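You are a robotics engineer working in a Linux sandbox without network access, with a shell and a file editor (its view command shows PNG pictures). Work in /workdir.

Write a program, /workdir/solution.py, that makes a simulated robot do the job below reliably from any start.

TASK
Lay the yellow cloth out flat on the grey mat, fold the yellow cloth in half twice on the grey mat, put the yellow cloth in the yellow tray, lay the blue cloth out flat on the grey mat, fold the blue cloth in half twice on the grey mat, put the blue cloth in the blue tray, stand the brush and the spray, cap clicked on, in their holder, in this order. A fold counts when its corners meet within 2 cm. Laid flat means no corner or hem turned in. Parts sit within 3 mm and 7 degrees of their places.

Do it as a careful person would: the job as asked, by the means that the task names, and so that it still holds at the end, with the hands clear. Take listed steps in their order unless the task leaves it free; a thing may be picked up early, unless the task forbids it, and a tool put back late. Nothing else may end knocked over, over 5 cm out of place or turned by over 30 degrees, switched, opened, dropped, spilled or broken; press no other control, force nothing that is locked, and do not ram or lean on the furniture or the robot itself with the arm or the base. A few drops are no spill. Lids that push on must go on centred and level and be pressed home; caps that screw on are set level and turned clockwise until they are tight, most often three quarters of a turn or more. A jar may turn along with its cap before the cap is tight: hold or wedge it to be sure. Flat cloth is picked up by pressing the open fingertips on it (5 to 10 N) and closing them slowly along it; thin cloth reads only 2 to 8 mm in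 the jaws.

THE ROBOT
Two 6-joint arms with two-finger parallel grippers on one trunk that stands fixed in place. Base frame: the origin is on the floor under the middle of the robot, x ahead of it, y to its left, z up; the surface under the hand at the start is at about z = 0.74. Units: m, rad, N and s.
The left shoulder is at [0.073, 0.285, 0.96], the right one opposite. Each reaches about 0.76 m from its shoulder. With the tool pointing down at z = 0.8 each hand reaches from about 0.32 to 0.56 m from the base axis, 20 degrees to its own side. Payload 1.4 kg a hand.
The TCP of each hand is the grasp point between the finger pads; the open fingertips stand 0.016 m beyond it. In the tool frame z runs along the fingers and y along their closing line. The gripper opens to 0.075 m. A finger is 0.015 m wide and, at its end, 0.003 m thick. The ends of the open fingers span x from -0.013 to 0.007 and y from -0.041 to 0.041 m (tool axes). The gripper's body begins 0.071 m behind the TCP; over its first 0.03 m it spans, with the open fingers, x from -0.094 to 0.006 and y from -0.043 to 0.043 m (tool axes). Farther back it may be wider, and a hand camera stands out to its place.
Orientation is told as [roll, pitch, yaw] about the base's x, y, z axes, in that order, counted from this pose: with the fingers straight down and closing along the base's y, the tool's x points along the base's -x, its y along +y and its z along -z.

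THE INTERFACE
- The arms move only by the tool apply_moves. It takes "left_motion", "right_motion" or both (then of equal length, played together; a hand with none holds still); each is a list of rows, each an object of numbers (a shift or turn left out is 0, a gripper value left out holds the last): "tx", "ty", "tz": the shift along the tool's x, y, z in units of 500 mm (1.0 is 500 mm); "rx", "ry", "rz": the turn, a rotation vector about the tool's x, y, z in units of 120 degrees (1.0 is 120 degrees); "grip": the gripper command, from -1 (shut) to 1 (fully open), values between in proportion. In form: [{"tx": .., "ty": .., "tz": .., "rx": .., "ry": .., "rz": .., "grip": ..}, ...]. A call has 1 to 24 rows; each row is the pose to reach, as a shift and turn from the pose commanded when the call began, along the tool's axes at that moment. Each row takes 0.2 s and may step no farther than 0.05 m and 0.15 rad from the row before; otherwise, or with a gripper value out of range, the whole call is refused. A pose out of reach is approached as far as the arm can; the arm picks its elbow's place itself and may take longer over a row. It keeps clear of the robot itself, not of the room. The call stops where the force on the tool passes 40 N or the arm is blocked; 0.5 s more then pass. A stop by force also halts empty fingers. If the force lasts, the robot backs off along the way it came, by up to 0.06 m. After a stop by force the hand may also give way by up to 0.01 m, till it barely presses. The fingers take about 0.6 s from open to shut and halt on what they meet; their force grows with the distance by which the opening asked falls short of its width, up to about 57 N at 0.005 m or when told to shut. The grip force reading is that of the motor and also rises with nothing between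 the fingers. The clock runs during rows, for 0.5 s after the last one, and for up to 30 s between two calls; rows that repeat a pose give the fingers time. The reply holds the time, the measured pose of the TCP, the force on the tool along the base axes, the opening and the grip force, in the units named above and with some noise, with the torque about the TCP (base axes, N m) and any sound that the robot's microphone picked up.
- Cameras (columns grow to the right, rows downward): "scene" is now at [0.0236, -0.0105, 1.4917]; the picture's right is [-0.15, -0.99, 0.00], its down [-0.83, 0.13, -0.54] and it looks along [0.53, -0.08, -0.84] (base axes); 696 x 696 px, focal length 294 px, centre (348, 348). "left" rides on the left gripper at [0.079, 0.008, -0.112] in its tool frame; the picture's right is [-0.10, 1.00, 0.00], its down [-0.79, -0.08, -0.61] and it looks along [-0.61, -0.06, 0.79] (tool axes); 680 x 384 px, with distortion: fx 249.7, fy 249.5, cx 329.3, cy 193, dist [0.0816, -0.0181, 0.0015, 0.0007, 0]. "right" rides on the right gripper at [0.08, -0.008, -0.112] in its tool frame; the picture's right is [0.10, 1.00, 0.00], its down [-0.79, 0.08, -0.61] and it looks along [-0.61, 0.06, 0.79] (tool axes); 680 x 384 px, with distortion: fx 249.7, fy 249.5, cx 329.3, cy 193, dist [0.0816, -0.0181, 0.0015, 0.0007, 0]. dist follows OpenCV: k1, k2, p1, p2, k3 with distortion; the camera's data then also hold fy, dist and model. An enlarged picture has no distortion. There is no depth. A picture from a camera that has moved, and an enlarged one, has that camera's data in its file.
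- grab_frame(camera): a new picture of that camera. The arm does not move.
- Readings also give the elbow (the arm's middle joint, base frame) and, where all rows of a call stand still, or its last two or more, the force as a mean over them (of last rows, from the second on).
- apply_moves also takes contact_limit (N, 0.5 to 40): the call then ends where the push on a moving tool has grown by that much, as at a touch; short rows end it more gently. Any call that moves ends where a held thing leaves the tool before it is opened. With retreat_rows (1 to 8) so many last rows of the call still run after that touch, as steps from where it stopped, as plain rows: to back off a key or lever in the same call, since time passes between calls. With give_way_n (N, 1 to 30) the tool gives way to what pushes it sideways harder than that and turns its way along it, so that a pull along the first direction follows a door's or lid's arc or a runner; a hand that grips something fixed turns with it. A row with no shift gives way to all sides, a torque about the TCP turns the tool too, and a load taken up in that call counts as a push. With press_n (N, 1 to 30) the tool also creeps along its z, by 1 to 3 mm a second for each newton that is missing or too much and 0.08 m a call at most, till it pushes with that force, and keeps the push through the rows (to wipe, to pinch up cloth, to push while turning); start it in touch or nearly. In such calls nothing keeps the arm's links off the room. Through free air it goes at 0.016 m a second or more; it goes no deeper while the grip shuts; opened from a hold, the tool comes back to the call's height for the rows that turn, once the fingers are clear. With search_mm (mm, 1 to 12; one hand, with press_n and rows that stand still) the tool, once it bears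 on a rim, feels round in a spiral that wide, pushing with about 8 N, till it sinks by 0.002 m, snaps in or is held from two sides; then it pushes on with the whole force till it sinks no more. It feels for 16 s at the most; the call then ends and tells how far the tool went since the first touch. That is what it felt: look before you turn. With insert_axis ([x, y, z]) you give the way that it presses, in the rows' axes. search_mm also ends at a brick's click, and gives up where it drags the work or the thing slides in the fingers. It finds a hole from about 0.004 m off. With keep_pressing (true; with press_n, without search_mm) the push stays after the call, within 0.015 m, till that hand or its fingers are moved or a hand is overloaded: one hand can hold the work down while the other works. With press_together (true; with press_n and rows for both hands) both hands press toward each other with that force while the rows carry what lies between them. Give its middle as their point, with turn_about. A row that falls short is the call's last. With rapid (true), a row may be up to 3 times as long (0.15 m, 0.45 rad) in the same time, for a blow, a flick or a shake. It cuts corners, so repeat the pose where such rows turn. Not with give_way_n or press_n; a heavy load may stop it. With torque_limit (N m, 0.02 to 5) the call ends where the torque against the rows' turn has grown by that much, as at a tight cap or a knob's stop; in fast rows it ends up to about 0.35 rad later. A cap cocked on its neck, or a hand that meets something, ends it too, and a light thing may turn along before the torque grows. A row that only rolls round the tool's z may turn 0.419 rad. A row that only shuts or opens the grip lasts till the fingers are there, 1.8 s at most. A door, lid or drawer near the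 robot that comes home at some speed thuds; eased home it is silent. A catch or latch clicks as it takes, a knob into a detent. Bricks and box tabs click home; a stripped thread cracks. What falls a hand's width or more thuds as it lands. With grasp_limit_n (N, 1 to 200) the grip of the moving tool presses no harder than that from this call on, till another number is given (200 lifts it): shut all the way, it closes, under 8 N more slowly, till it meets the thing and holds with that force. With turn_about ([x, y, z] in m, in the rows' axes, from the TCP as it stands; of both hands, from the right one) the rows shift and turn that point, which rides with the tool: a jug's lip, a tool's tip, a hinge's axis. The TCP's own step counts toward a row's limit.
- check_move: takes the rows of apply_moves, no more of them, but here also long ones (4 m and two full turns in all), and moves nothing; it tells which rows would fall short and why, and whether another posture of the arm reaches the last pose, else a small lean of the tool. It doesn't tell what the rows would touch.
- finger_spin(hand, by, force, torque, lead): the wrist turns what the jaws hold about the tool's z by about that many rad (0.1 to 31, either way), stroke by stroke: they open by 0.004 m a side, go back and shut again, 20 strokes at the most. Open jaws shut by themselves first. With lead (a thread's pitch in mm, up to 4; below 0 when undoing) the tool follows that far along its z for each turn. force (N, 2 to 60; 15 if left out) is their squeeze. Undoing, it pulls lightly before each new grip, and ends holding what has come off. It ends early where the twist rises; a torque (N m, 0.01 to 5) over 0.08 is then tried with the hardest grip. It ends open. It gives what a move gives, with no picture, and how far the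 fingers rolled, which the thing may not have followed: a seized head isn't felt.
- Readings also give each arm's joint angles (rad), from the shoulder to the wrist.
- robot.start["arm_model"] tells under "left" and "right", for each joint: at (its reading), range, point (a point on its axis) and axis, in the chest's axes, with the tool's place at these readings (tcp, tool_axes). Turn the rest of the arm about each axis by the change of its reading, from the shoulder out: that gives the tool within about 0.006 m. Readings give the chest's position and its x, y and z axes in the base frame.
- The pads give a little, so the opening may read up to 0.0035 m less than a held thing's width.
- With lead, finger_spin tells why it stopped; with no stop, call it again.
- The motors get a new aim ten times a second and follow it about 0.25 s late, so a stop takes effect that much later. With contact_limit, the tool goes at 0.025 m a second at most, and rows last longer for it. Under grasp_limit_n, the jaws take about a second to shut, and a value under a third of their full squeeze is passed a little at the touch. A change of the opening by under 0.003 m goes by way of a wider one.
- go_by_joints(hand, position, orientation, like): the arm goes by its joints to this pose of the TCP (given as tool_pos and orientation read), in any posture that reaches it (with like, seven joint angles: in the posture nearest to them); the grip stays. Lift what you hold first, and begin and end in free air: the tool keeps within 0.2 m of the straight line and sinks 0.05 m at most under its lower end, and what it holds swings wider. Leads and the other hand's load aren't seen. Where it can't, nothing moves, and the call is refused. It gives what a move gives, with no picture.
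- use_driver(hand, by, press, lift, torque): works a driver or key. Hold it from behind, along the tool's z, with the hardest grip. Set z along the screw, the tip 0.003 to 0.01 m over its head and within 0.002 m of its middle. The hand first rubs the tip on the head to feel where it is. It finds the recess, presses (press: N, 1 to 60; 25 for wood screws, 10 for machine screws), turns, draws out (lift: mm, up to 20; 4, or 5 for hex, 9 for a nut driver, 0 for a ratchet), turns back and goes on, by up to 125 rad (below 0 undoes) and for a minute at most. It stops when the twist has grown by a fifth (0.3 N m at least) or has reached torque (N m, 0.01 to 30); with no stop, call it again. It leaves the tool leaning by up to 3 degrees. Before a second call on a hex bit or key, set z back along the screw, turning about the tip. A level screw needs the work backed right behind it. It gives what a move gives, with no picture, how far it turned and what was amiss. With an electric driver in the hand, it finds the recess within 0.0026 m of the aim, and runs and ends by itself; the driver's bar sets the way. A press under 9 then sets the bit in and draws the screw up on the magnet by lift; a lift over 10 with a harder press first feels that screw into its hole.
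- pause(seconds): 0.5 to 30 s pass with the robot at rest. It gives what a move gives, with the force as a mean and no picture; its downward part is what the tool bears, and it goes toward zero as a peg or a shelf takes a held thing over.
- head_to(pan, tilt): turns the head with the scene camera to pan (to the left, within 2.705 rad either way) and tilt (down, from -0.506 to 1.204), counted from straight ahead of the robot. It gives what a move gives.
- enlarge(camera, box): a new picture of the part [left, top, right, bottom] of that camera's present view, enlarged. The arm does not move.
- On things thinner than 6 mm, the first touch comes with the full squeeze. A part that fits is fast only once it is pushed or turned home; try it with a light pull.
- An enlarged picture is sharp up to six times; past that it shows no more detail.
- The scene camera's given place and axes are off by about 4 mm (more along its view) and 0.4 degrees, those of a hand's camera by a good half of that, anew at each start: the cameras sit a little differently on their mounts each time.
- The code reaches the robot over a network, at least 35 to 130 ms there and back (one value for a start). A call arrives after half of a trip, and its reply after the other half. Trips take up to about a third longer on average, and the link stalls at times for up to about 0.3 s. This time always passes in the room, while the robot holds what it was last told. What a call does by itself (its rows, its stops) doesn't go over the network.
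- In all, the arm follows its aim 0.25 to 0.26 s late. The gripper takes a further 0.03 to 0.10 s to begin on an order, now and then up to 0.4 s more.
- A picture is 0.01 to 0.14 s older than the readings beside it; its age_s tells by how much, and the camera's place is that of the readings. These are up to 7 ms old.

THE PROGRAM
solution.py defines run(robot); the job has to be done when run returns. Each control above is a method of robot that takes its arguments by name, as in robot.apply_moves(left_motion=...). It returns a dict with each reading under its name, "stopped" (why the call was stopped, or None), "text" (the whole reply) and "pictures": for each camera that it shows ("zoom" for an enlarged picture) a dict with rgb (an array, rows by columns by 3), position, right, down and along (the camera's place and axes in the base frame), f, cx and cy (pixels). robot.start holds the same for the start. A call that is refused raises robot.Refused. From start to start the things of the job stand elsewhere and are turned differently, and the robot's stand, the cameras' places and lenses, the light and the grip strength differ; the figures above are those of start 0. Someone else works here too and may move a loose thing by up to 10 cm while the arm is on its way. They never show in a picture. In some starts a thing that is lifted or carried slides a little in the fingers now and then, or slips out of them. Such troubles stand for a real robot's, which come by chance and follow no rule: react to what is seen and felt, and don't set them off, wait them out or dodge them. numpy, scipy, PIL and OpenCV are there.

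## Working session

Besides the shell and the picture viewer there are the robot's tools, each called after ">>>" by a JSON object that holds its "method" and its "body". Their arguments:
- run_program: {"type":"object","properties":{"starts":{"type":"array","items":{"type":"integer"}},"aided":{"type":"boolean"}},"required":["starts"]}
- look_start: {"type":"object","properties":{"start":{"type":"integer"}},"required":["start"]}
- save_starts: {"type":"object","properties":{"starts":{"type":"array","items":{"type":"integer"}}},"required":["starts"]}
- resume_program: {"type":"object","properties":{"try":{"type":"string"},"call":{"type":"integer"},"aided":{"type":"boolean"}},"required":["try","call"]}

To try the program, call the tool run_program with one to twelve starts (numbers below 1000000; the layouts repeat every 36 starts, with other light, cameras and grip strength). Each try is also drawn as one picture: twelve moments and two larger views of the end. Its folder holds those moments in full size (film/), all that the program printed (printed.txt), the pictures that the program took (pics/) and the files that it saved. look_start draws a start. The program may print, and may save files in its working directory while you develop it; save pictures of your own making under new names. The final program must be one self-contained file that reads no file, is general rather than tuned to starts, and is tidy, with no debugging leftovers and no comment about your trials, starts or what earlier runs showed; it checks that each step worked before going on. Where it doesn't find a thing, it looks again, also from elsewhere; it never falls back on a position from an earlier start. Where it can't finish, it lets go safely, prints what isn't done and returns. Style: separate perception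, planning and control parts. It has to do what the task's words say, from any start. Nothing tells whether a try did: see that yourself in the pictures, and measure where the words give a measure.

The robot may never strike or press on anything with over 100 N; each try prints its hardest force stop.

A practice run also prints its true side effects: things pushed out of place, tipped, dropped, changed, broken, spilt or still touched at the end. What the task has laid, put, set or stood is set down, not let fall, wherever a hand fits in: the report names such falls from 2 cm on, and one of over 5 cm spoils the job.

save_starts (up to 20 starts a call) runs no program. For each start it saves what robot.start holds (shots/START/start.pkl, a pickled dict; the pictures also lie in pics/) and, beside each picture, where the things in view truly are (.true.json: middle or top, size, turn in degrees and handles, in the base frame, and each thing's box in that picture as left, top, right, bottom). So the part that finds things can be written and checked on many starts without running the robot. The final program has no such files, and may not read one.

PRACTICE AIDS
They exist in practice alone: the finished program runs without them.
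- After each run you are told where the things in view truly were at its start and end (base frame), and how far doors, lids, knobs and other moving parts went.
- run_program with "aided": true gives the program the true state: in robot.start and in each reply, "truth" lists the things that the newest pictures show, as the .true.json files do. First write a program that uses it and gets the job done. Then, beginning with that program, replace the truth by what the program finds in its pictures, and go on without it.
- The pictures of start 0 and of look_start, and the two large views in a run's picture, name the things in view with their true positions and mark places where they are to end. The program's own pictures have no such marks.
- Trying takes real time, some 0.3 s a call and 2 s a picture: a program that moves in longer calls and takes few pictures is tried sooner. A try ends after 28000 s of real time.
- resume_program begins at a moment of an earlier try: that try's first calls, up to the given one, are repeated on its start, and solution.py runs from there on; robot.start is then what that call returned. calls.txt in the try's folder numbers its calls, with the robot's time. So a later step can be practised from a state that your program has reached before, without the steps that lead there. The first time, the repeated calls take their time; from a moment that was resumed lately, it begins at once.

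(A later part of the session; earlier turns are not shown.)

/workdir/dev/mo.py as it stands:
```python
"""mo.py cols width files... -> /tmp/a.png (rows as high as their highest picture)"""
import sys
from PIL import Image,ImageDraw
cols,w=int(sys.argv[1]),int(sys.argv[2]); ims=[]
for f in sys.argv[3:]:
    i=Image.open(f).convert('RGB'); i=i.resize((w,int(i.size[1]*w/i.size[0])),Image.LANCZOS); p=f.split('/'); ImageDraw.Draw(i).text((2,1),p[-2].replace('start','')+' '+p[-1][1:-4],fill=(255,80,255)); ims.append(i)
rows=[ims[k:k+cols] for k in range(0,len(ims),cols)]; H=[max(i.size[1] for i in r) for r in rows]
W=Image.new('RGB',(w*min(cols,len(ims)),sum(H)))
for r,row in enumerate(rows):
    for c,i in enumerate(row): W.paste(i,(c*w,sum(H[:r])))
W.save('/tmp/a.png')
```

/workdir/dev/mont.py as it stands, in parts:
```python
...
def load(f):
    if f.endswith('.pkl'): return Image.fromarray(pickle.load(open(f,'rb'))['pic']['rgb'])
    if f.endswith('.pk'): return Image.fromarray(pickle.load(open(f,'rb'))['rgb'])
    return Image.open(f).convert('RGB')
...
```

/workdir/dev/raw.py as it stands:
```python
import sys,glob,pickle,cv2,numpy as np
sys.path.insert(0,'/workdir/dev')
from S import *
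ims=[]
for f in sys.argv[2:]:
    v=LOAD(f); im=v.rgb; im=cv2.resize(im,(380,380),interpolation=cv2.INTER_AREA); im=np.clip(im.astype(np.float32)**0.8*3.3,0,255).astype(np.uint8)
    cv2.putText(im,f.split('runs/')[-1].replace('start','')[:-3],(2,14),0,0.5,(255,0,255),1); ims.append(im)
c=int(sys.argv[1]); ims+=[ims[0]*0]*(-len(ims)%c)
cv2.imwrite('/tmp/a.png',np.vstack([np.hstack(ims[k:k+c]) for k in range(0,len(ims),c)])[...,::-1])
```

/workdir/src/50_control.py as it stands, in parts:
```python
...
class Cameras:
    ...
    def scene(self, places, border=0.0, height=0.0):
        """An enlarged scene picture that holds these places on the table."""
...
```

```bash
cd /workdir && cat src/45_clothplan.py
```

```text
# ----------------------------------------------------------------------------
# Planning: spreading, folding and stowing a cloth
# ----------------------------------------------------------------------------

HEM_INSET = 0.009  # of the outer fingertip from both hems at a corner
DEEP_INSET = 0.024  # the same where a lower layer is to be left lying
TAUT = 0.012  # how much farther apart than the hem is long the soft arms are told to go
DRAG_HEIGHT, LIFT_HEIGHT, UNHOOK_HEIGHT, STOW_HEIGHT = 0.055, 0.27, 0.14, 0.05
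UNHOOK_LENGTH = 0.16
WIPE_HEIGHT = 0.0045  # of the wiping finger at the end of its stroke
STOW_ROLL = 0.03  # lowers the finger that slides along the mat
STOW_BEND = 0.27  # of the way into the tray from its diagonal, by which the trailing cloth lags
FOLD_INSET, DOUBLE_INSET = 0.014, 0.022  # of a fold's pinch from an edge, and from two loose hems
FOLD_BIAS = 0.005  # by which the first fold's lower half is made longer, so that the second fold's pinch takes it
FOLD_ANGLES = np.radians([60, 70, 80, 120, 110, 100, 50, 90])  # at which the first fold is laid down, the best first
DOUBLE_OPENING = 0.042
RAMPS = (1.0, 0.55)  # shares of the full run-up for a shallow touchdown


@dataclass
class Carry:
    """A pinch by one or both hands, and the way they then go."""
    pinches: dict
    way: list  # poses per hand, step by step
    onward: np.ndarray  # the direction in which the cloth is laid down


@dataclass
class Hang(Carry):
    """A carry with the cloth taut between the hands; its way down is planned once the gap between them is known."""
    yaws: dict
    end: np.ndarray  # where the middle between the hands ends
    length: float  # of the cloth below the hands
    gap: float  # between the hands
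    ramp: float  # how much of the run-up for a shallow touchdown there is room for
    flipped: bool = False  # whether the cloth is laid on its other face

    def stations(self, gap):
        """The way down: the tail meets the table at a shallow angle, so that it is drawn out and not tucked under."""
        steps = [(self.length + 0.03 + 0.06 * self.ramp, self.length + 0.035),
                 (self.length + 0.02 + 0.055 * self.ramp, self.length + 0.006),
                 (self.length + 0.005 * self.ramp, self.length - 0.022), (0.075, 0.06)]
        return [(self.end - self.onward * short, height, gap, 0.0) for short, height in steps]


@dataclass
class Slide:
    """Shut fingertips that press on the cloth and shift it."""
    pinches: dict
    shifts: dict


def pair_way(room, stations, yaws, leans):
    """Both hands' poses along stations of (middle, height, gap, turn), or None."""
    way = []
    for middle, height, gap, turn in stations:
        points = {hand: at(middle + SIDE[hand] * gap / 2 * along(np.pi / 2 + turn), height) for hand in HANDS}
        holds = pair_of_holds(room, points, {hand: yaws[hand] + turn for hand in HANDS},
                              {hand: leans[hand] * along(yaws[hand] + turn) for hand in HANDS})
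        if holds is None:
            return None
        way.append({hand: hold.pose() for hand, hold in holds.items()})
    halfway = ({hand: a[hand].towards(b[hand], 0.5) for hand in HANDS} for a, b in zip(way, way[1:]))
    return way if all(map(room.apart, halfway)) else None


def rising(start, end, count=3):
    """Stations from one to the other that gain their height and their gap early."""
    return [tuple(a + (min(1.0, 1.5 * share) if k in (1, 2) else share) * (b - a) for k, (a, b) in enumerate(zip(start, end)))
            for share in np.linspace(0, 1, count + 1)]


def station_of(pinches, height):
    across = pinches["left"].place - pinches["right"].place
    return (pinches["left"].place + pinches["right"].place) / 2, height, norm(across), wrap(heading(across) - np.pi / 2)


def flat_places(mat):
    """Where a flat cloth is best laid: on the mat, or else near it."""
    y = np.clip(0.0, mat.middle[1] - 0.012, mat.middle[1] + 0.012)
    return [np.array([mat.middle[0] + x, y]) for x in (-0.005, -0.02, 0.012, -0.035, 0.03, 0.055, -0.06, 0.08)]


def hem_pinches(room, cloth, hem, way, inset):
    """Pinches at the hem's ends, for laying it away from the robot (way 1) or toward it (-1), and their cost; or None."""
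    ends, ways = (dict(zip(HANDS, pair[::-int(way)])) for pair in (hem.ends, hem.ways))
    if abs(wrap(heading(ends["left"] - ends["right"]) - np.pi / 2)) > 1.75:
        return None
    options = {}
    for hand in HANDS:
        best, inward = heading(ways[hand]), way * SIDE[hand] * -left_of(ways[hand])
        target = ends[hand] + inset * ways[hand] + (inset + PINCH_OPENING / 2) * inward
        options[hand] = pinch_options(room, hand, cloth, target, best + np.add.outer([0, np.pi], [-0.5, -0.25, 0, 0.25, 0.5]).ravel(),
                                      lambda yaw: 8 * wrap(yaw - best, np.pi) ** 2 + 1.7 * (np.cos(yaw - best) < 0))
    pair = pair_of_pinches(room, options)
    return pair and (*pair, {hand: wrap(pair[1][hand].yaw - heading(ways[hand]) - SIDE[hand] * np.pi / 2) for hand in HANDS})


def spreading(room, hand, inner, yaw, onward):
    """Ways to open the jaws on the table while the inner finger stays at this place."""
    anchor = -np.sign(left_of(along(yaw)) @ onward)
    end = inner - anchor * PINCH_OPENING / 2 * left_of(along(yaw))
    rows = leaning_pinches(room, hand, [inner - 0.035 * onward, end], yaw, anchor=anchor)
    return [row[-1] for row in rows if abs(row[-1].yaw - yaw) < 1e-6]


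def plain_way_down(room, hang, gap):
    """The way down, with this gap, to where the jaws just open; or None."""
    return pair_way(room, hang.stations(gap) + [(hang.end, 0.012, gap, 0.0)], hang.yaws, dict.fromkeys(HANDS, 0.1))


def plan_laying(room, hang, gap):
    """The way down with this gap between the hands, and the pinches (if any) that are undone at its end; or None."""
    if hang.flipped:
        way = plain_way_down(room, hang, gap)
        return way and (way, {})
    spreads = [spreading(room, hand, hang.end + [0, SIDE[hand] * gap / 2], hang.yaws[hand], hang.onward) for hand in HANDS]
    spread = next((dict(zip(HANDS, pair)) for pair in itertools.product(*spreads)
                   if room.apart({hand: pinch.pose(0, 0) for hand, pinch in zip(HANDS, pair)})), None)
    way = spread and pair_way(room, hang.stations(gap), hang.yaws, {hand: spread[hand].lean for hand in HANDS})
    return way and (way, spread)


def plan_hang(room, cloth, hem, flipped=False):
    """Lift the cloth by the ends of this hem and lay it down on the mat. Returns the cost and the plan, or None."""
    plans, inset = [], HEM_INSET if cloth.area > 0.6 * CLOTH_SIDE ** 2 else DEEP_INSET
    length, gap = CLOTH_SIDE - inset - PINCH_OPENING, min(CLOTH_SIDE, hem.length + 0.04) - 2 * inset
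    for way in (1.0, -1.0):
        pair = hem_pinches(room, cloth, hem, -way if flipped else way, inset)
        for ramp, (rank, target) in itertools.product(RAMPS, enumerate(flat_places(room.mat))) if pair else ():
            cost, pinches, yaws = pair
            onward, start = np.array([way, 0.0]), station_of(pinches, 0.04)
            hang = Hang(pinches, [], onward, yaws, target + onward * (length - CLOTH_SIDE / 2), length, gap, ramp, flipped)
            laying = plan_laying(room, hang, gap)
            hang.way = laying and pair_way(room, rising(start, hang.stations(gap + TAUT)[0]), yaws,
                                           {hand: laying[1][hand].lean if laying[1] else 0.1 for hand in HANDS})
            if hang.way:
                plans.append((cost + 0.1 * rank + 2 * (1 - ramp) + 0.3 * abs(start[3]), hang))
                break
    return min(plans, key=lambda plan: plan[0], default=None)


def plan_span(room, cloth, tips):
    """Lift a tangled cloth by two far tips, draw it taut between them and lay it down; or None."""
    places = sorted((cloth.within(tip, 0.036) for tip in tips), key=lambda place: -place[1])
    options = {}
    for hand, place, other in zip(HANDS, places, places[::-1]):
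        turns = (0.0, 0.4, -0.4, 0.8, -0.8, 1.2, -1.2, np.pi)
        options[hand] = sorted(((abs(turn) + 2 * (pinch.lean - 0.1) ** 2, pinch) for turn in turns
                                for pinch, in leaning_pinches(room, hand, [place], heading(other - place) + turn)),
                               key=lambda option: option[0])
    pair = pair_of_pinches(room, options)
    for target, way in itertools.product(flat_places(room.mat), (1.0, -1.0)) if pair else ():
        start, onward = station_of(pair[1], 0.04), np.array([way, 0.0])
        yaws = {hand: pinch.yaw - start[3] for hand, pinch in pair[1].items()}
        hang = Hang(pair[1], [], onward, yaws, target + 0.06 * onward, 0.175, start[2], 0.5)
        hang.way = plain_way_down(room, hang, hang.gap) and pair_way(room, rising(start, hang.stations(hang.gap)[0]), yaws,
                                                               dict.fromkeys(HANDS, 0.1))
        if hang.way:
            return hang
    return None


def plan_drag(room, hand, cloth, corner, end, height):
    """Draw the cloth by a corner to this place, at first so high; or None."""
    onward, best = unit(end - corner.place), heading(corner.inward) + np.pi / 2
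    turn = wrap(heading(onward) - heading(-corner.inward))
    options = pinch_options(room, hand, cloth, corner.place,
                            [best + more + half for more in (-0.6, -0.3, 0, 0.3, 0.6) for half in (0, np.pi)],
                            lambda yaw: 2 * wrap(yaw - best, np.pi) ** 2, NARROW_OPENING)
    for _, pinch in options[:8]:
        route = [(pinch.place, DRAG_HEIGHT, 0.0), (end - 0.02 * onward, DRAG_HEIGHT, turn), (end, 0.012, turn)]
        if height > DRAG_HEIGHT:
            route[1:1] = [(end - onward * (height - 0.04), height, turn), (end - onward * (height - 0.08), height - 0.06, turn)]
        holds = [reachable_hold(room, hand, at(place, z), pinch.yaw + more) for place, z, more in route]
        if all(holds) and all(room.way_in({hand: pose}) is not None for pose in (pinch.pose(0.04), holds[-1].pose())):
            return Carry({hand: pinch}, [{hand: pose} for pose in (pinch.pose(0.03), *(hold.pose() for hold in holds))], onward)
    return None


def plan_unhook(room, cloth, tray):
    """Lift the cloth straight up beside a tray that it lies on, and set it down nearer to the mat; or None."""
    hand, rim = "left" if tray.middle[1] > room.mat.middle[1] else "right", contact(cloth, tray)
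    away = unit(turned(np.sign(tray.offset(rim)) * (abs(tray.offset(rim)) > 0.9 * abs(tray.offset(rim)).max()), tray.yaw))
    onward, bearing = unit(0.5 * away + unit(room.mat.place([-0.06, 0.0]) - rim)), azimuth(room, hand, rim)
    options = pinch_options(room, hand, cloth, rim + 0.025 * away, bearing + np.arange(-1.6, 1.7, 0.4), lambda yaw: 0.2 * abs(yaw - bearing))
    for _, pinch in options[:8]:
        end = pinch.place + UNHOOK_LENGTH * onward
        route = [(pinch.place, UNHOOK_HEIGHT), (end - 0.02 * onward, UNHOOK_HEIGHT), (end, 0.02)]
        holds = [reachable_hold(room, hand, at(place, z), pinch.yaw) for place, z in route]
        if all(holds) and all(room.way_in({hand: pose}) is not None for pose in (pinch.pose(0.04), holds[-1].pose())):
            return Carry({hand: pinch}, [{hand: hold.pose()} for hold in holds], onward)
    return None


def sweeps(cloth, end, things):
    """Whether the cloth would be drawn over one of these places on its way."""
    hull = cv2.convexHull(np.vstack([cloth.outline[::5], end]).astype(np.float32))
    return any(cv2.pointPolygonTest(hull, (float(x), float(y)), True) > -0.008 for x, y in things)


def plan_opening_drag(room, cloth, things, height, shunned):
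    """The drag onto the mat that is likeliest to open the cloth, rather not by a corner at the shunned places; or None."""
    options = []
    for corner in cloth.corners:
        merit = 0.5 * corner.quality + 0.2 * (2.2 - corner.angle) - sum(norm(corner.place - place) < 0.04 for place in shunned)
        for offset in itertools.product(np.arange(-0.12, 0.13, 0.04), repeat=2):
            end = room.mat.place(offset)
            way = unit(end - corner.place)
            if norm(end - corner.place) > 0.08 and corner.angle < 2.3:
                fitness = 1.5 * abs(way[1]) if height > DRAG_HEIGHT else unit(corner.place - cloth.middle) @ way
                cost = 6 * norm(end - 0.17 * way - room.mat.middle) - fitness - merit
                options.append((cost + sweeps(cloth, end, things), corner, end))
    tried = []
    for _, corner, end in sorted(options, key=lambda option: option[0]):
        for hand in sorted(HANDS, key=lambda hand: -SIDE[hand] * (corner.place[1] + end[1] / 2)):
            base = room.arms[hand].base[:2]
            if max(norm(end - base), norm(corner.place - base) - 0.04) < 0.6 and tried.count((corner.index, hand)) < 4:
                tried.append((corner.index, hand))
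                plan = plan_drag(room, hand, cloth, corner, end, height)
                if plan:
                    return plan
    return None


def plan_slide(room, spots, shifts):
    """Both hands' fingertips on these two spots, to go on by these shifts; or None."""
    plans = []
    for order in ((0, 1), (1, 0)):
        if spots[order[0]][1] < spots[order[1]][1] - 0.06:
            continue
        options = {hand: [] for hand in HANDS}
        for (hand, k), turn in itertools.product(zip(HANDS, order), (0, -0.5, 0.5, -1.0, 1.0)):
            yaw = azimuth(room, hand, spots[k]) + turn
            place = spots[k] + 0.004 * along(yaw)
            options[hand] += [(2 * (pinch.lean - 0.15) ** 2 + 0.2 * abs(turn), pinch) for pinch, _ in
                              leaning_pinches(room, hand, [place, place + shifts[k]], yaw, opening=0.0) if pinch.lean > 0.05]
        pair = pair_of_pinches(room, {hand: sorted(found, key=lambda option: option[0]) for hand, found in options.items()})
        moves = {hand: shifts[k] for hand, k in zip(HANDS, order)}
        if pair and room.apart({hand: pinch.pose().moved(np.r_[moves[hand], 0.0]) for hand, pinch in pair[1].items()}):
            plans.append((pair[0], Slide(pair[1], moves)))
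    return min(plans, key=lambda plan: plan[0])[1] if plans else None


def spot_within(cloth, start, way):
    """The first place from start along this way that has room for a fingertip on the cloth."""
    places = start + np.outer(np.arange(-0.01, 0.09, 0.001), way)
    return places[(cloth.grid.look_up(cloth.depth, places) > 0.008).argmax()]


def plan_stretch(room, cloth, quad):
    """Pin one end of the shortest side and pull at the other, nearer to the pleat, to draw that out; or None."""
    k = int(quad.lengths.argmin())
    a, b, beyond_b, beyond_a = np.roll(quad.corners, -k, 0)
    if cloth.pleat_share(a, b) > 0.5:
        a, b, beyond_a, beyond_b = b, a, beyond_b, beyond_a
    for pulled, pinned in ((0.05, 0.05), (0.05, 0.25), (0.25, 0.25), (0.25, 0.5), (0.5, 0.5), (0.05, 0.6), (0.25, 0.9)):
        start, opposite, pin = a + pulled * (beyond_a - a), b + pulled * (beyond_b - b), b + pinned * (beyond_b - b)
        way, missing = unit(start - opposite), CLOTH_SIDE - norm(start - opposite)
        for back in (0.0, 0.06) if missing > 0.003 else ():
            spots = [spot_within(cloth, start, -way), spot_within(cloth, pin + (0.012 + back) * way, way)]
            plan = plan_slide(room, spots, [(missing + 0.006) * way, np.zeros(2)])
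            if plan:
                return plan
    return None


def plan_corner_pull(room, cloth, quad, k):
    """Pin the cloth and pull a rumpled corner out along the diagonal; or None."""
    start, way = quad.corners[k], quad.inward(k)
    pull = -(min(quad.corner_gaps[k], 0.03) + 0.006) * way
    plans = (plan_slide(room, [spot_within(cloth, start, way), start + far * turned(way, angle)], [pull, np.zeros(2)])
             for far, angle in ((0.25, 0.0), (0.18, 0.0), (0.2, 0.45), (0.2, -0.45)))
    return next(filter(None, plans), None)


def plan_corner_wipe(room, cloth, quad, k):
    """A pinch to open along the diagonal, one finger pinning the cloth and the other wiping a turned-up tip out; or None."""
    inset = max(PINCH_OPENING, 2 * quad.corner_gaps[k] + 0.02)
    options, opening = [], min(inset, 0.07)
    for hand, half, turn in itertools.product(HANDS, (1, -1), (0.0, 0.35, -0.35)):
        way = turned(quad.inward(k), turn)
        pinned = quad.corners[k] + inset * way
        rows = leaning_pinches(room, hand, [pinned, pinned - opening / 2 * way], heading(way) - half * np.pi / 2,
                               opening=opening, anchor=half, roll=-half * WIPE_HEIGHT / opening)
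        options += [(abs(wrap(pinch.yaw - azimuth(room, hand, pinned))) + 2 * abs(pinch.lean - 0.1) + 4 * abs(turn), hand, pinch)
                    for _, pinch in rows]
    plans = ({hand: pinch} for _, hand, pinch in sorted(options, key=lambda option: option[0])[:6]
             if room.way_in({hand: pinch.pose(0.04, 0.0)}) is not None)
    return next(plans, None)


def skew_of(quad, mat):
    return wrap(heading(quad.midpoints[0] - quad.midpoints[2]) - mat.yaw, np.pi / 2)


def plan_shift(room, cloth, quad):
    """Draw the spread cloth toward the mat's middle, and square with it, by the two corners that lead; or None."""
    way = flat_places(room.mat)[0] - quad.middle
    k = quad.facing(way)
    ends = [(quad.corners[j], quad.inward(j)) for j in (k, (k + 1) % 4)]
    for share, inset in itertools.product((1.0, 0.5), (0.0, 0.2)):
        shift, turn = share * unit(way) * min(norm(way), 0.09), -share * np.clip(skew_of(quad, room.mat), -0.3, 0.3)
        spots = [spot_within(cloth, corner + inset * (other - corner), inward) for (corner, inward), (other, _) in zip(ends, ends[::-1])]
        plan = plan_slide(room, spots, [quad.middle + shift + turned(spot - quad.middle, turn) - spot for spot in spots])
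        if plan:
            return plan
    return None


def fold_pinches(room, ends, doubled):
    """Pinches that close across the line between these ends, the second being the open one if doubled; or None."""
    line, opening = unit(ends[0] - ends[1]), DOUBLE_OPENING if doubled else NARROW_OPENING
    places = sorted([ends[0] - FOLD_INSET * line, ends[1] + (DOUBLE_INSET if doubled else FOLD_INSET) * line],
                    key=lambda place: -place[1])
    options = {hand: sorted(((2 * (pinch.lean - 0.15) ** 2, pinch) for pinch, in
                             leaning_pinches(room, hand, [place], heading(other - place), opening=opening)),
                            key=lambda option: option[0])
               for hand, place, other in zip(HANDS, places, places[::-1])}
    pair = pair_of_pinches(room, options)
    return pair and pair[1]


def plan_fold(room, pinches, target, onward, ramp):
    """Lift a cloth double by pinches on its middle line and lay it down with its middle at target; or None."""
    start, pleat = station_of(pinches, 0.03), pinches["left"].opening / 2
    gap, turn = start[2] + 0.003, start[3] + wrap(heading(onward) - start[3], np.pi)
    length = CLOTH_SIDE / 2 - pleat
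    end = target + onward * (length - CLOTH_SIDE / 4)
    steps = [(length + 0.11 * ramp, length + 0.02), (length + 0.015 + 0.05 * ramp, length + 0.003), (length + 0.02, length - 0.015),
             (length / 2 + 0.03, length / 2), (0.055, 0.03), (0.016, 0.026), (0.0, 0.009),
             (-0.004, 0.013), (-pleat - 0.008, 0.014)]  # the open jaws topple the pleat, clear of the upper layer
    stations = [(end - onward * short, height, gap, turn) for short, height in steps]
    yaws, leans = ({hand: value(pinch) for hand, pinch in pinches.items()}
                   for value in (lambda pinch: pinch.yaw - start[3], lambda pinch: pinch.lean))
    way = (pair_way(room, stations[:1], yaws, leans) and pair_way(room, stations[-1:], yaws, leans)
           and pair_way(room, rising((start[0], length + 0.025, gap, start[3]), stations[0], 2) + stations[1:], yaws, leans))
    return way and Carry(pinches, [{hand: pinch.pose(0.03) for hand, pinch in pinches.items()}] + way, onward)


def fold_places(mat, onward, length):
    """Places on the mat for the middle of a folded cloth, so long, whose fold leads onward; the best in reach first."""
    free = MAT_HALF - 0.012 - CLOTH_SIDE * abs(onward) / 4 - length * abs(onward[::-1]) / 2
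    places = [mat.place(free * share) for share in itertools.product((-1, -0.5, 0, 0.5, 1), repeat=2)]
    return sorted(places, key=lambda place: norm(place - [0.42, 0.0]))


def plan_first_fold(room, cloth, quad, side):
    """Fold the flat cloth and lay it turned so that both hands can take it for the second fold; or None."""
    far_left, near_left, near_right, far_right = np.roll(quad.corners, -quad.facing(np.array([0.0, 1.0])), 0)
    ends = np.array([cloth.halfway(near_left, far_left), cloth.halfway(near_right, far_right)])
    ahead = left_of(unit(ends[1] - ends[0]))
    pairs = {lower: fold_pinches(room, ends - lower * FOLD_BIAS * ahead, False) for lower in (1, -1)}
    for way, ramp, angle in itertools.product((side, -side), RAMPS, FOLD_ANGLES):
        onward, places = along(way * angle), []
        pinches = pairs[1 if onward @ ahead > 0 else -1]
        for place in fold_places(room.mat, onward, CLOTH_SIDE) if pinches else ():
            places += [place] * all(norm(place - other) > 0.017 for other in places)
        for target in places[:5]:
            plan = plan_fold(room, pinches, target, onward, ramp)
            second = target + np.outer([1, -1], onward) * CLOTH_SIDE / 4
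            if plan and all(fold_pinches(room, second + [shift, 0], True) for shift in (0.008, -0.008)):
                return plan
    return None


def plan_second_fold(room, spine, hem, tray):
    """Fold the once-folded cloth across, and lay it so that it can be drawn to the tray by its closed corner; or None."""
    pinches = fold_pinches(room, [spine, hem], True)
    side, closed = np.sign(tray.middle[1] - room.mat.middle[1]), np.sign(spine[1] - hem[1]) * np.pi / 4
    for ramp, angle in itertools.product(RAMPS, side * np.radians([45, 60, 25, 10, -10]) - closed) if pinches else ():
        outward = along(angle + closed)
        places = fold_places(room.mat, along(angle), CLOTH_SIDE / 2)
        for target in sorted(places, key=lambda place: norm(place - room.mat.place([-0.04, 0.05 * side]))):
            plan = plan_fold(room, pinches, target, along(angle), ramp)
            if plan and plan_stow(room, target + (CLOTH_SIDE / 8 ** 0.5 + 0.008) * outward, -outward, tray):
                return plan
    return None


def plan_stow(room, corner, inward, tray):
    """Gather the folded cloth's closed corner from outside, and draw it over the rim and along the tray's diagonal; or None."""
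    hand = "left" if tray.middle[1] > room.mat.middle[1] else "right"
    diagonal = max((unit(turned(c, tray.yaw)) for c in SQUARE), key=lambda way: way @ unit(tray.middle - corner - 0.1 * inward))
    onward = turned(diagonal, STOW_BEND * np.sign(wrap(heading(diagonal) - heading(tray.middle - corner))))
    held, turn = PINCH_OPENING - 0.008, wrap(heading(onward) - heading(-inward))
    end = tray.middle + diagonal * (CLOTH_SIDE / 8 ** 0.5 - held + 0.008)
    yaws = heading(inward) + np.array([1, -1]) * np.pi / 2
    for yaw in sorted(yaws, key=lambda yaw: abs(wrap(yaw - azimuth(room, hand, corner)))):
        anchor = np.sign(left_of(along(yaw)) @ inward)
        place = corner + (held - PINCH_OPENING / 2) * inward + 0.002 * along(yaw)
        for pinch, in leaning_pinches(room, hand, [place], yaw, anchor=anchor, roll=anchor * STOW_ROLL)[:3]:
            start = pinch.pose(0.03, 0.0).tip[:2]
            route = [(start - 0.015 * inward, STOW_HEIGHT, 0.0), (end - 0.17 * onward, STOW_HEIGHT, turn),
                     (end - 0.08 * onward, STOW_HEIGHT, turn), (end - 0.015 * onward, 0.034, turn), (end, TRAY_FLOOR + 0.008, turn)]
            if (start - route[1][0]) @ onward > 0:
                del route[1]
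            holds = [reachable_hold(room, hand, at(place, z), pinch.yaw + more) for place, z, more in route]
            if all(holds) and room.way_in({hand: pinch.pose(0.04)}) is not None:
                return Carry({hand: pinch}, [{hand: hold.pose()} for hold in holds], onward)
    return None
```

```bash
cd /workdir && python3 dev/raw.py 4 runs/049_start*/d*_fold2.pk
```

```text
(no output)
```

View /tmp/a.png

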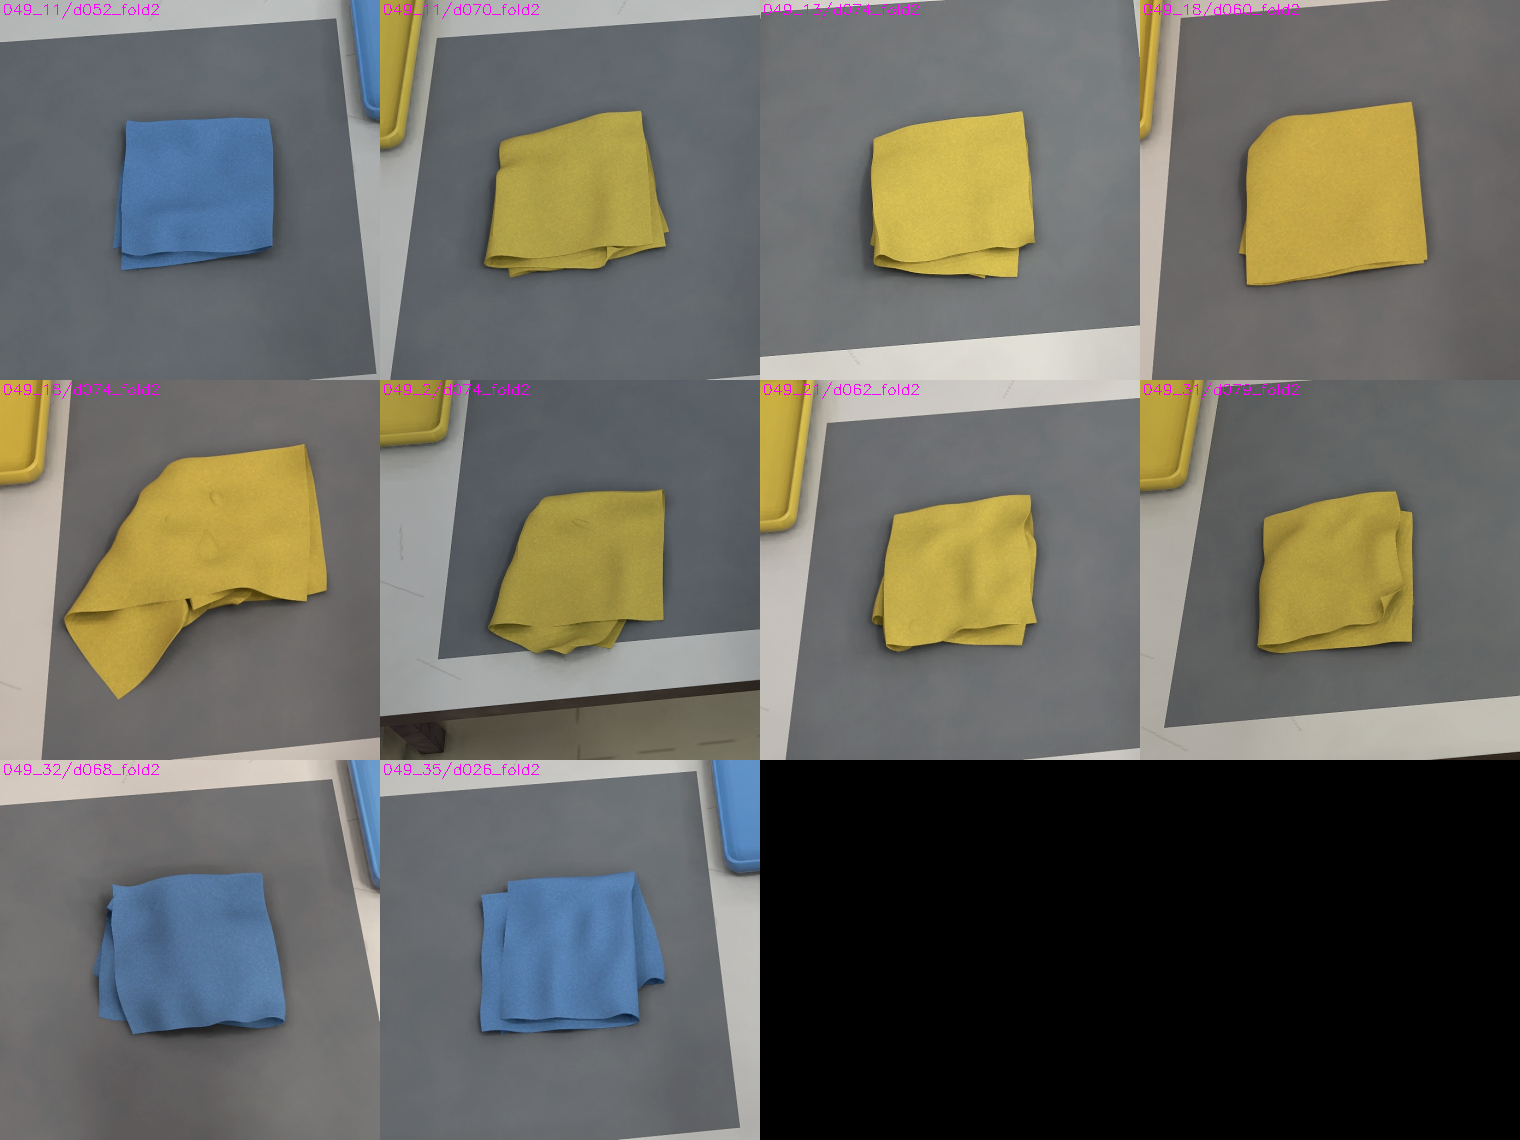

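```bash
cd /workdir && for n in 13 21 31 32 35 11; do ls runs/049_start$n/d*snap_*.jpg; done | tr '\n' ' '; python3 dev/mo.py 4 400 $(for n in 13 21 31 32 35 ; do ls runs/049_start$n/d*snap_*.jpg; done) runs/049_start11/d048* runs/049_start11/d051*
```

```text
runs/049_start13/d070_snap_closed.jpg runs/049_start13/d073_snap_down.jpg runs/049_start21/d058_snap_closed.jpg runs/049_start21/d061_snap_down.jpg runs/049_start31/d075_snap_closed.jpg runs/049_start31/d078_snap_down.jpg runs/049_start32/d064_snap_closed.jpg runs/049_start32/d067_snap_down.jpg runs/049_start35/d022_snap_closed.jpg runs/049_start35/d025_snap_down.jpg runs/049_start11/d048_snap_closed.jpg runs/049_start11/d051_snap_down.jpg runs/049_start11/d066_snap_closed.jpg runs/049_start11/d069_snap_down.jpg 
```

View /tmp/a.png

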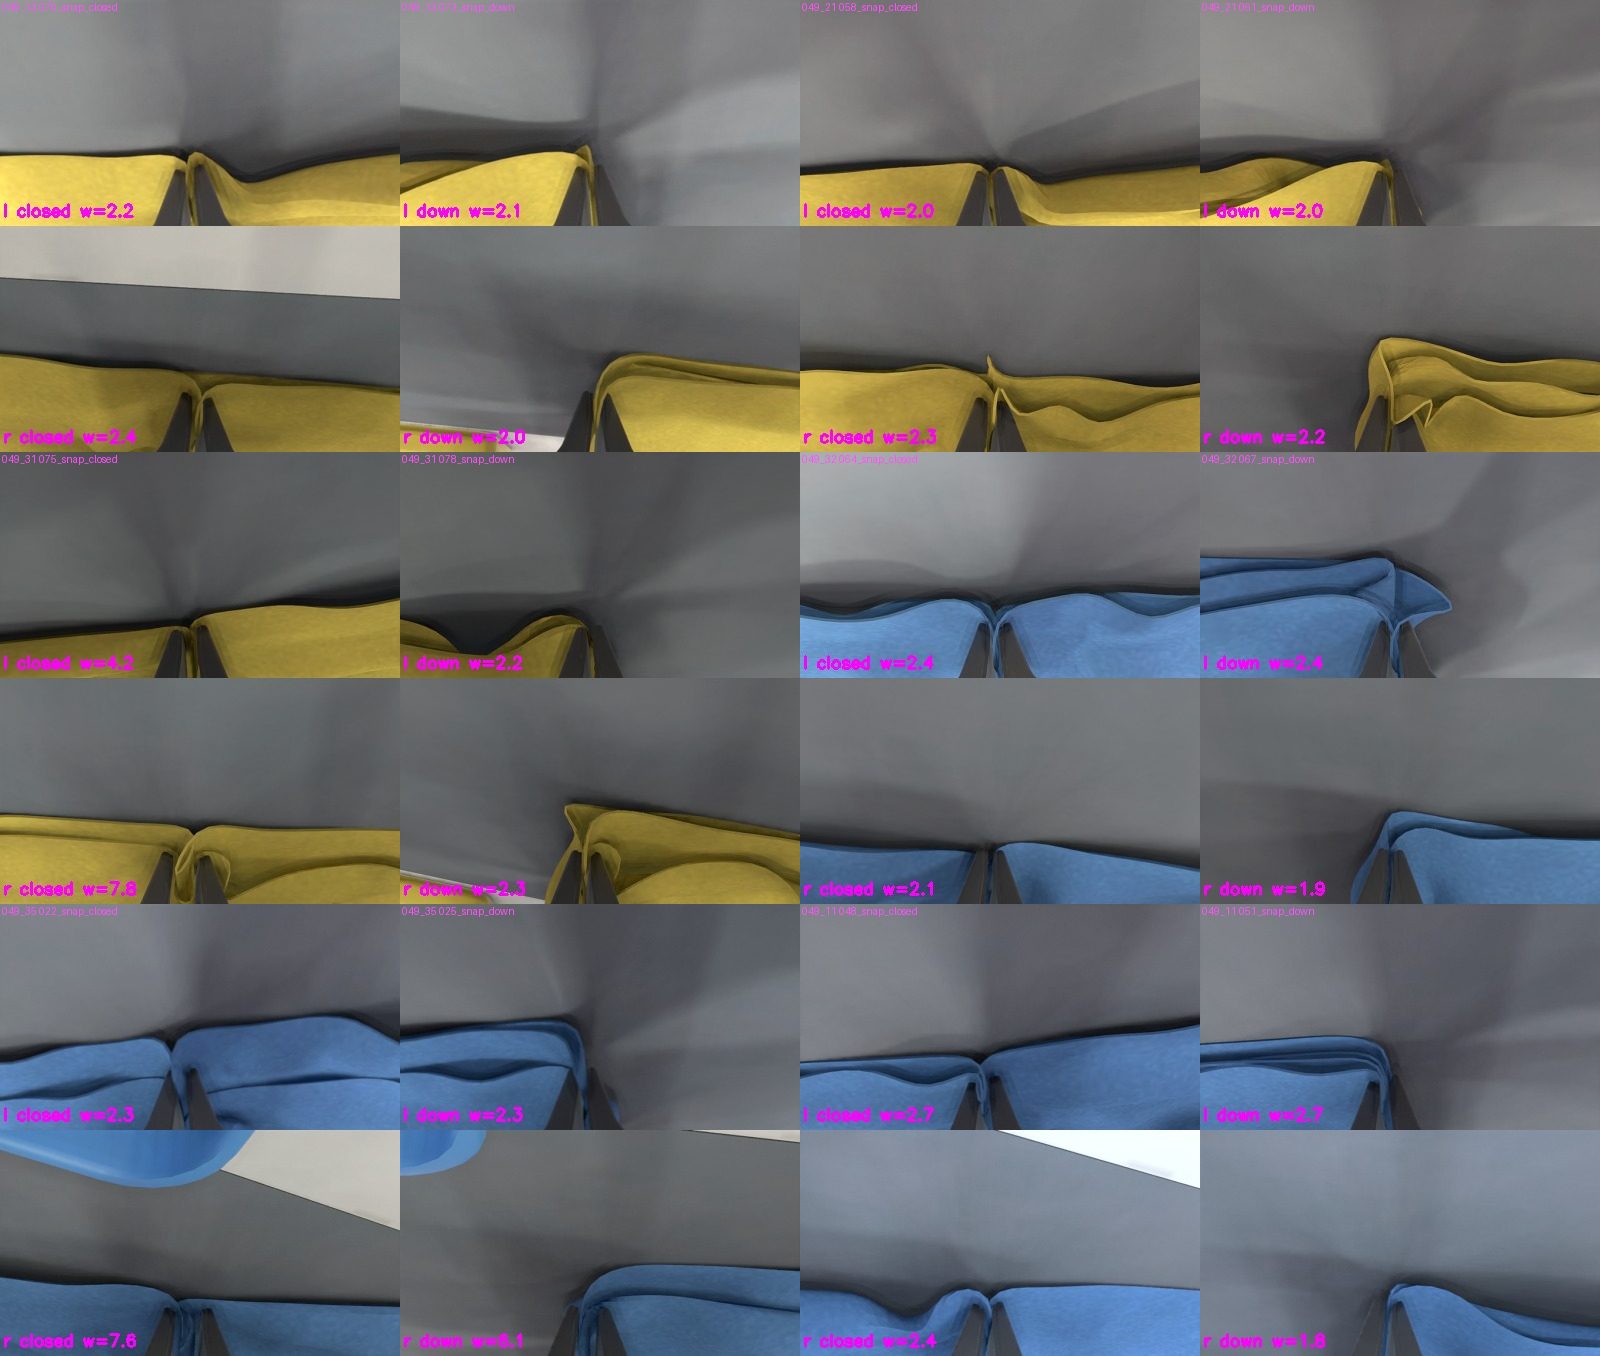

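```bash
cd /workdir; python3 -c "
import json,glob
f=sorted(glob.glob('shots/0/pics/*scene.true.json'))[0]
d=json.load(open(f)); print(json.dumps(d)[:1200])"
```

```text
{"time_s": 0.0, "things": [{"name": "yellow cloth", "centre": [0.34, 0.263, 0.753], "corners": [[0.404, 0.321, 0.741], [0.24, 0.305, 0.741], [0.278, 0.147, 0.741], [0.448, 0.195, 0.743]], "top_z": 0.79, "box": [194, 373, 272, 457]}, {"name": "grey mat", "top": [0.433, 0.01, 0.74], "size": [0.33, 0.33], "yaw": -90.0}, {"name": "yellow tray", "top": [0.573, 0.282, 0.744], "size": [0.17, 0.17], "yaw": -90.0}, {"name": "blue cloth", "centre": [0.4, -0.291, 0.752], "corners": [[0.379, -0.209, 0.741], [0.322, -0.205, 0.749], [0.405, -0.37, 0.742], [0.502, -0.332, 0.77]], "top_z": 0.786, "box": [398, 330, 451, 392]}, {"name": "blue tray", "top": [0.573, -0.262, 0.744], "size": [0.17, 0.17], "yaw": -90.0}, {"name": "screen spray", "centre": [0.371, -0.538, 0.786], "size": [0.032, 0.032, 0.092], "yaw": -27.0, "tilt": 0, "foot_top_z": [0.74, 0.832], "box": [502, 345, 526, 368]}, {"name": "dust brush", "centre": [0.495, -0.501, 0.787], "size": [0.026, 0.026, 0.094], "yaw": 123.0, "tilt": 0, "foot_top_z": [0.74, 0.834], "box": [476, 309, 495, 333]}, {"name": "spray cap", "centre": [0.325, -0.314, 0.754], "size": [0.024, 0.024, 0.029], "yaw": 64.0, "tilt": 0, "foot_top_z": [0.74, 0.769], "box":
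```

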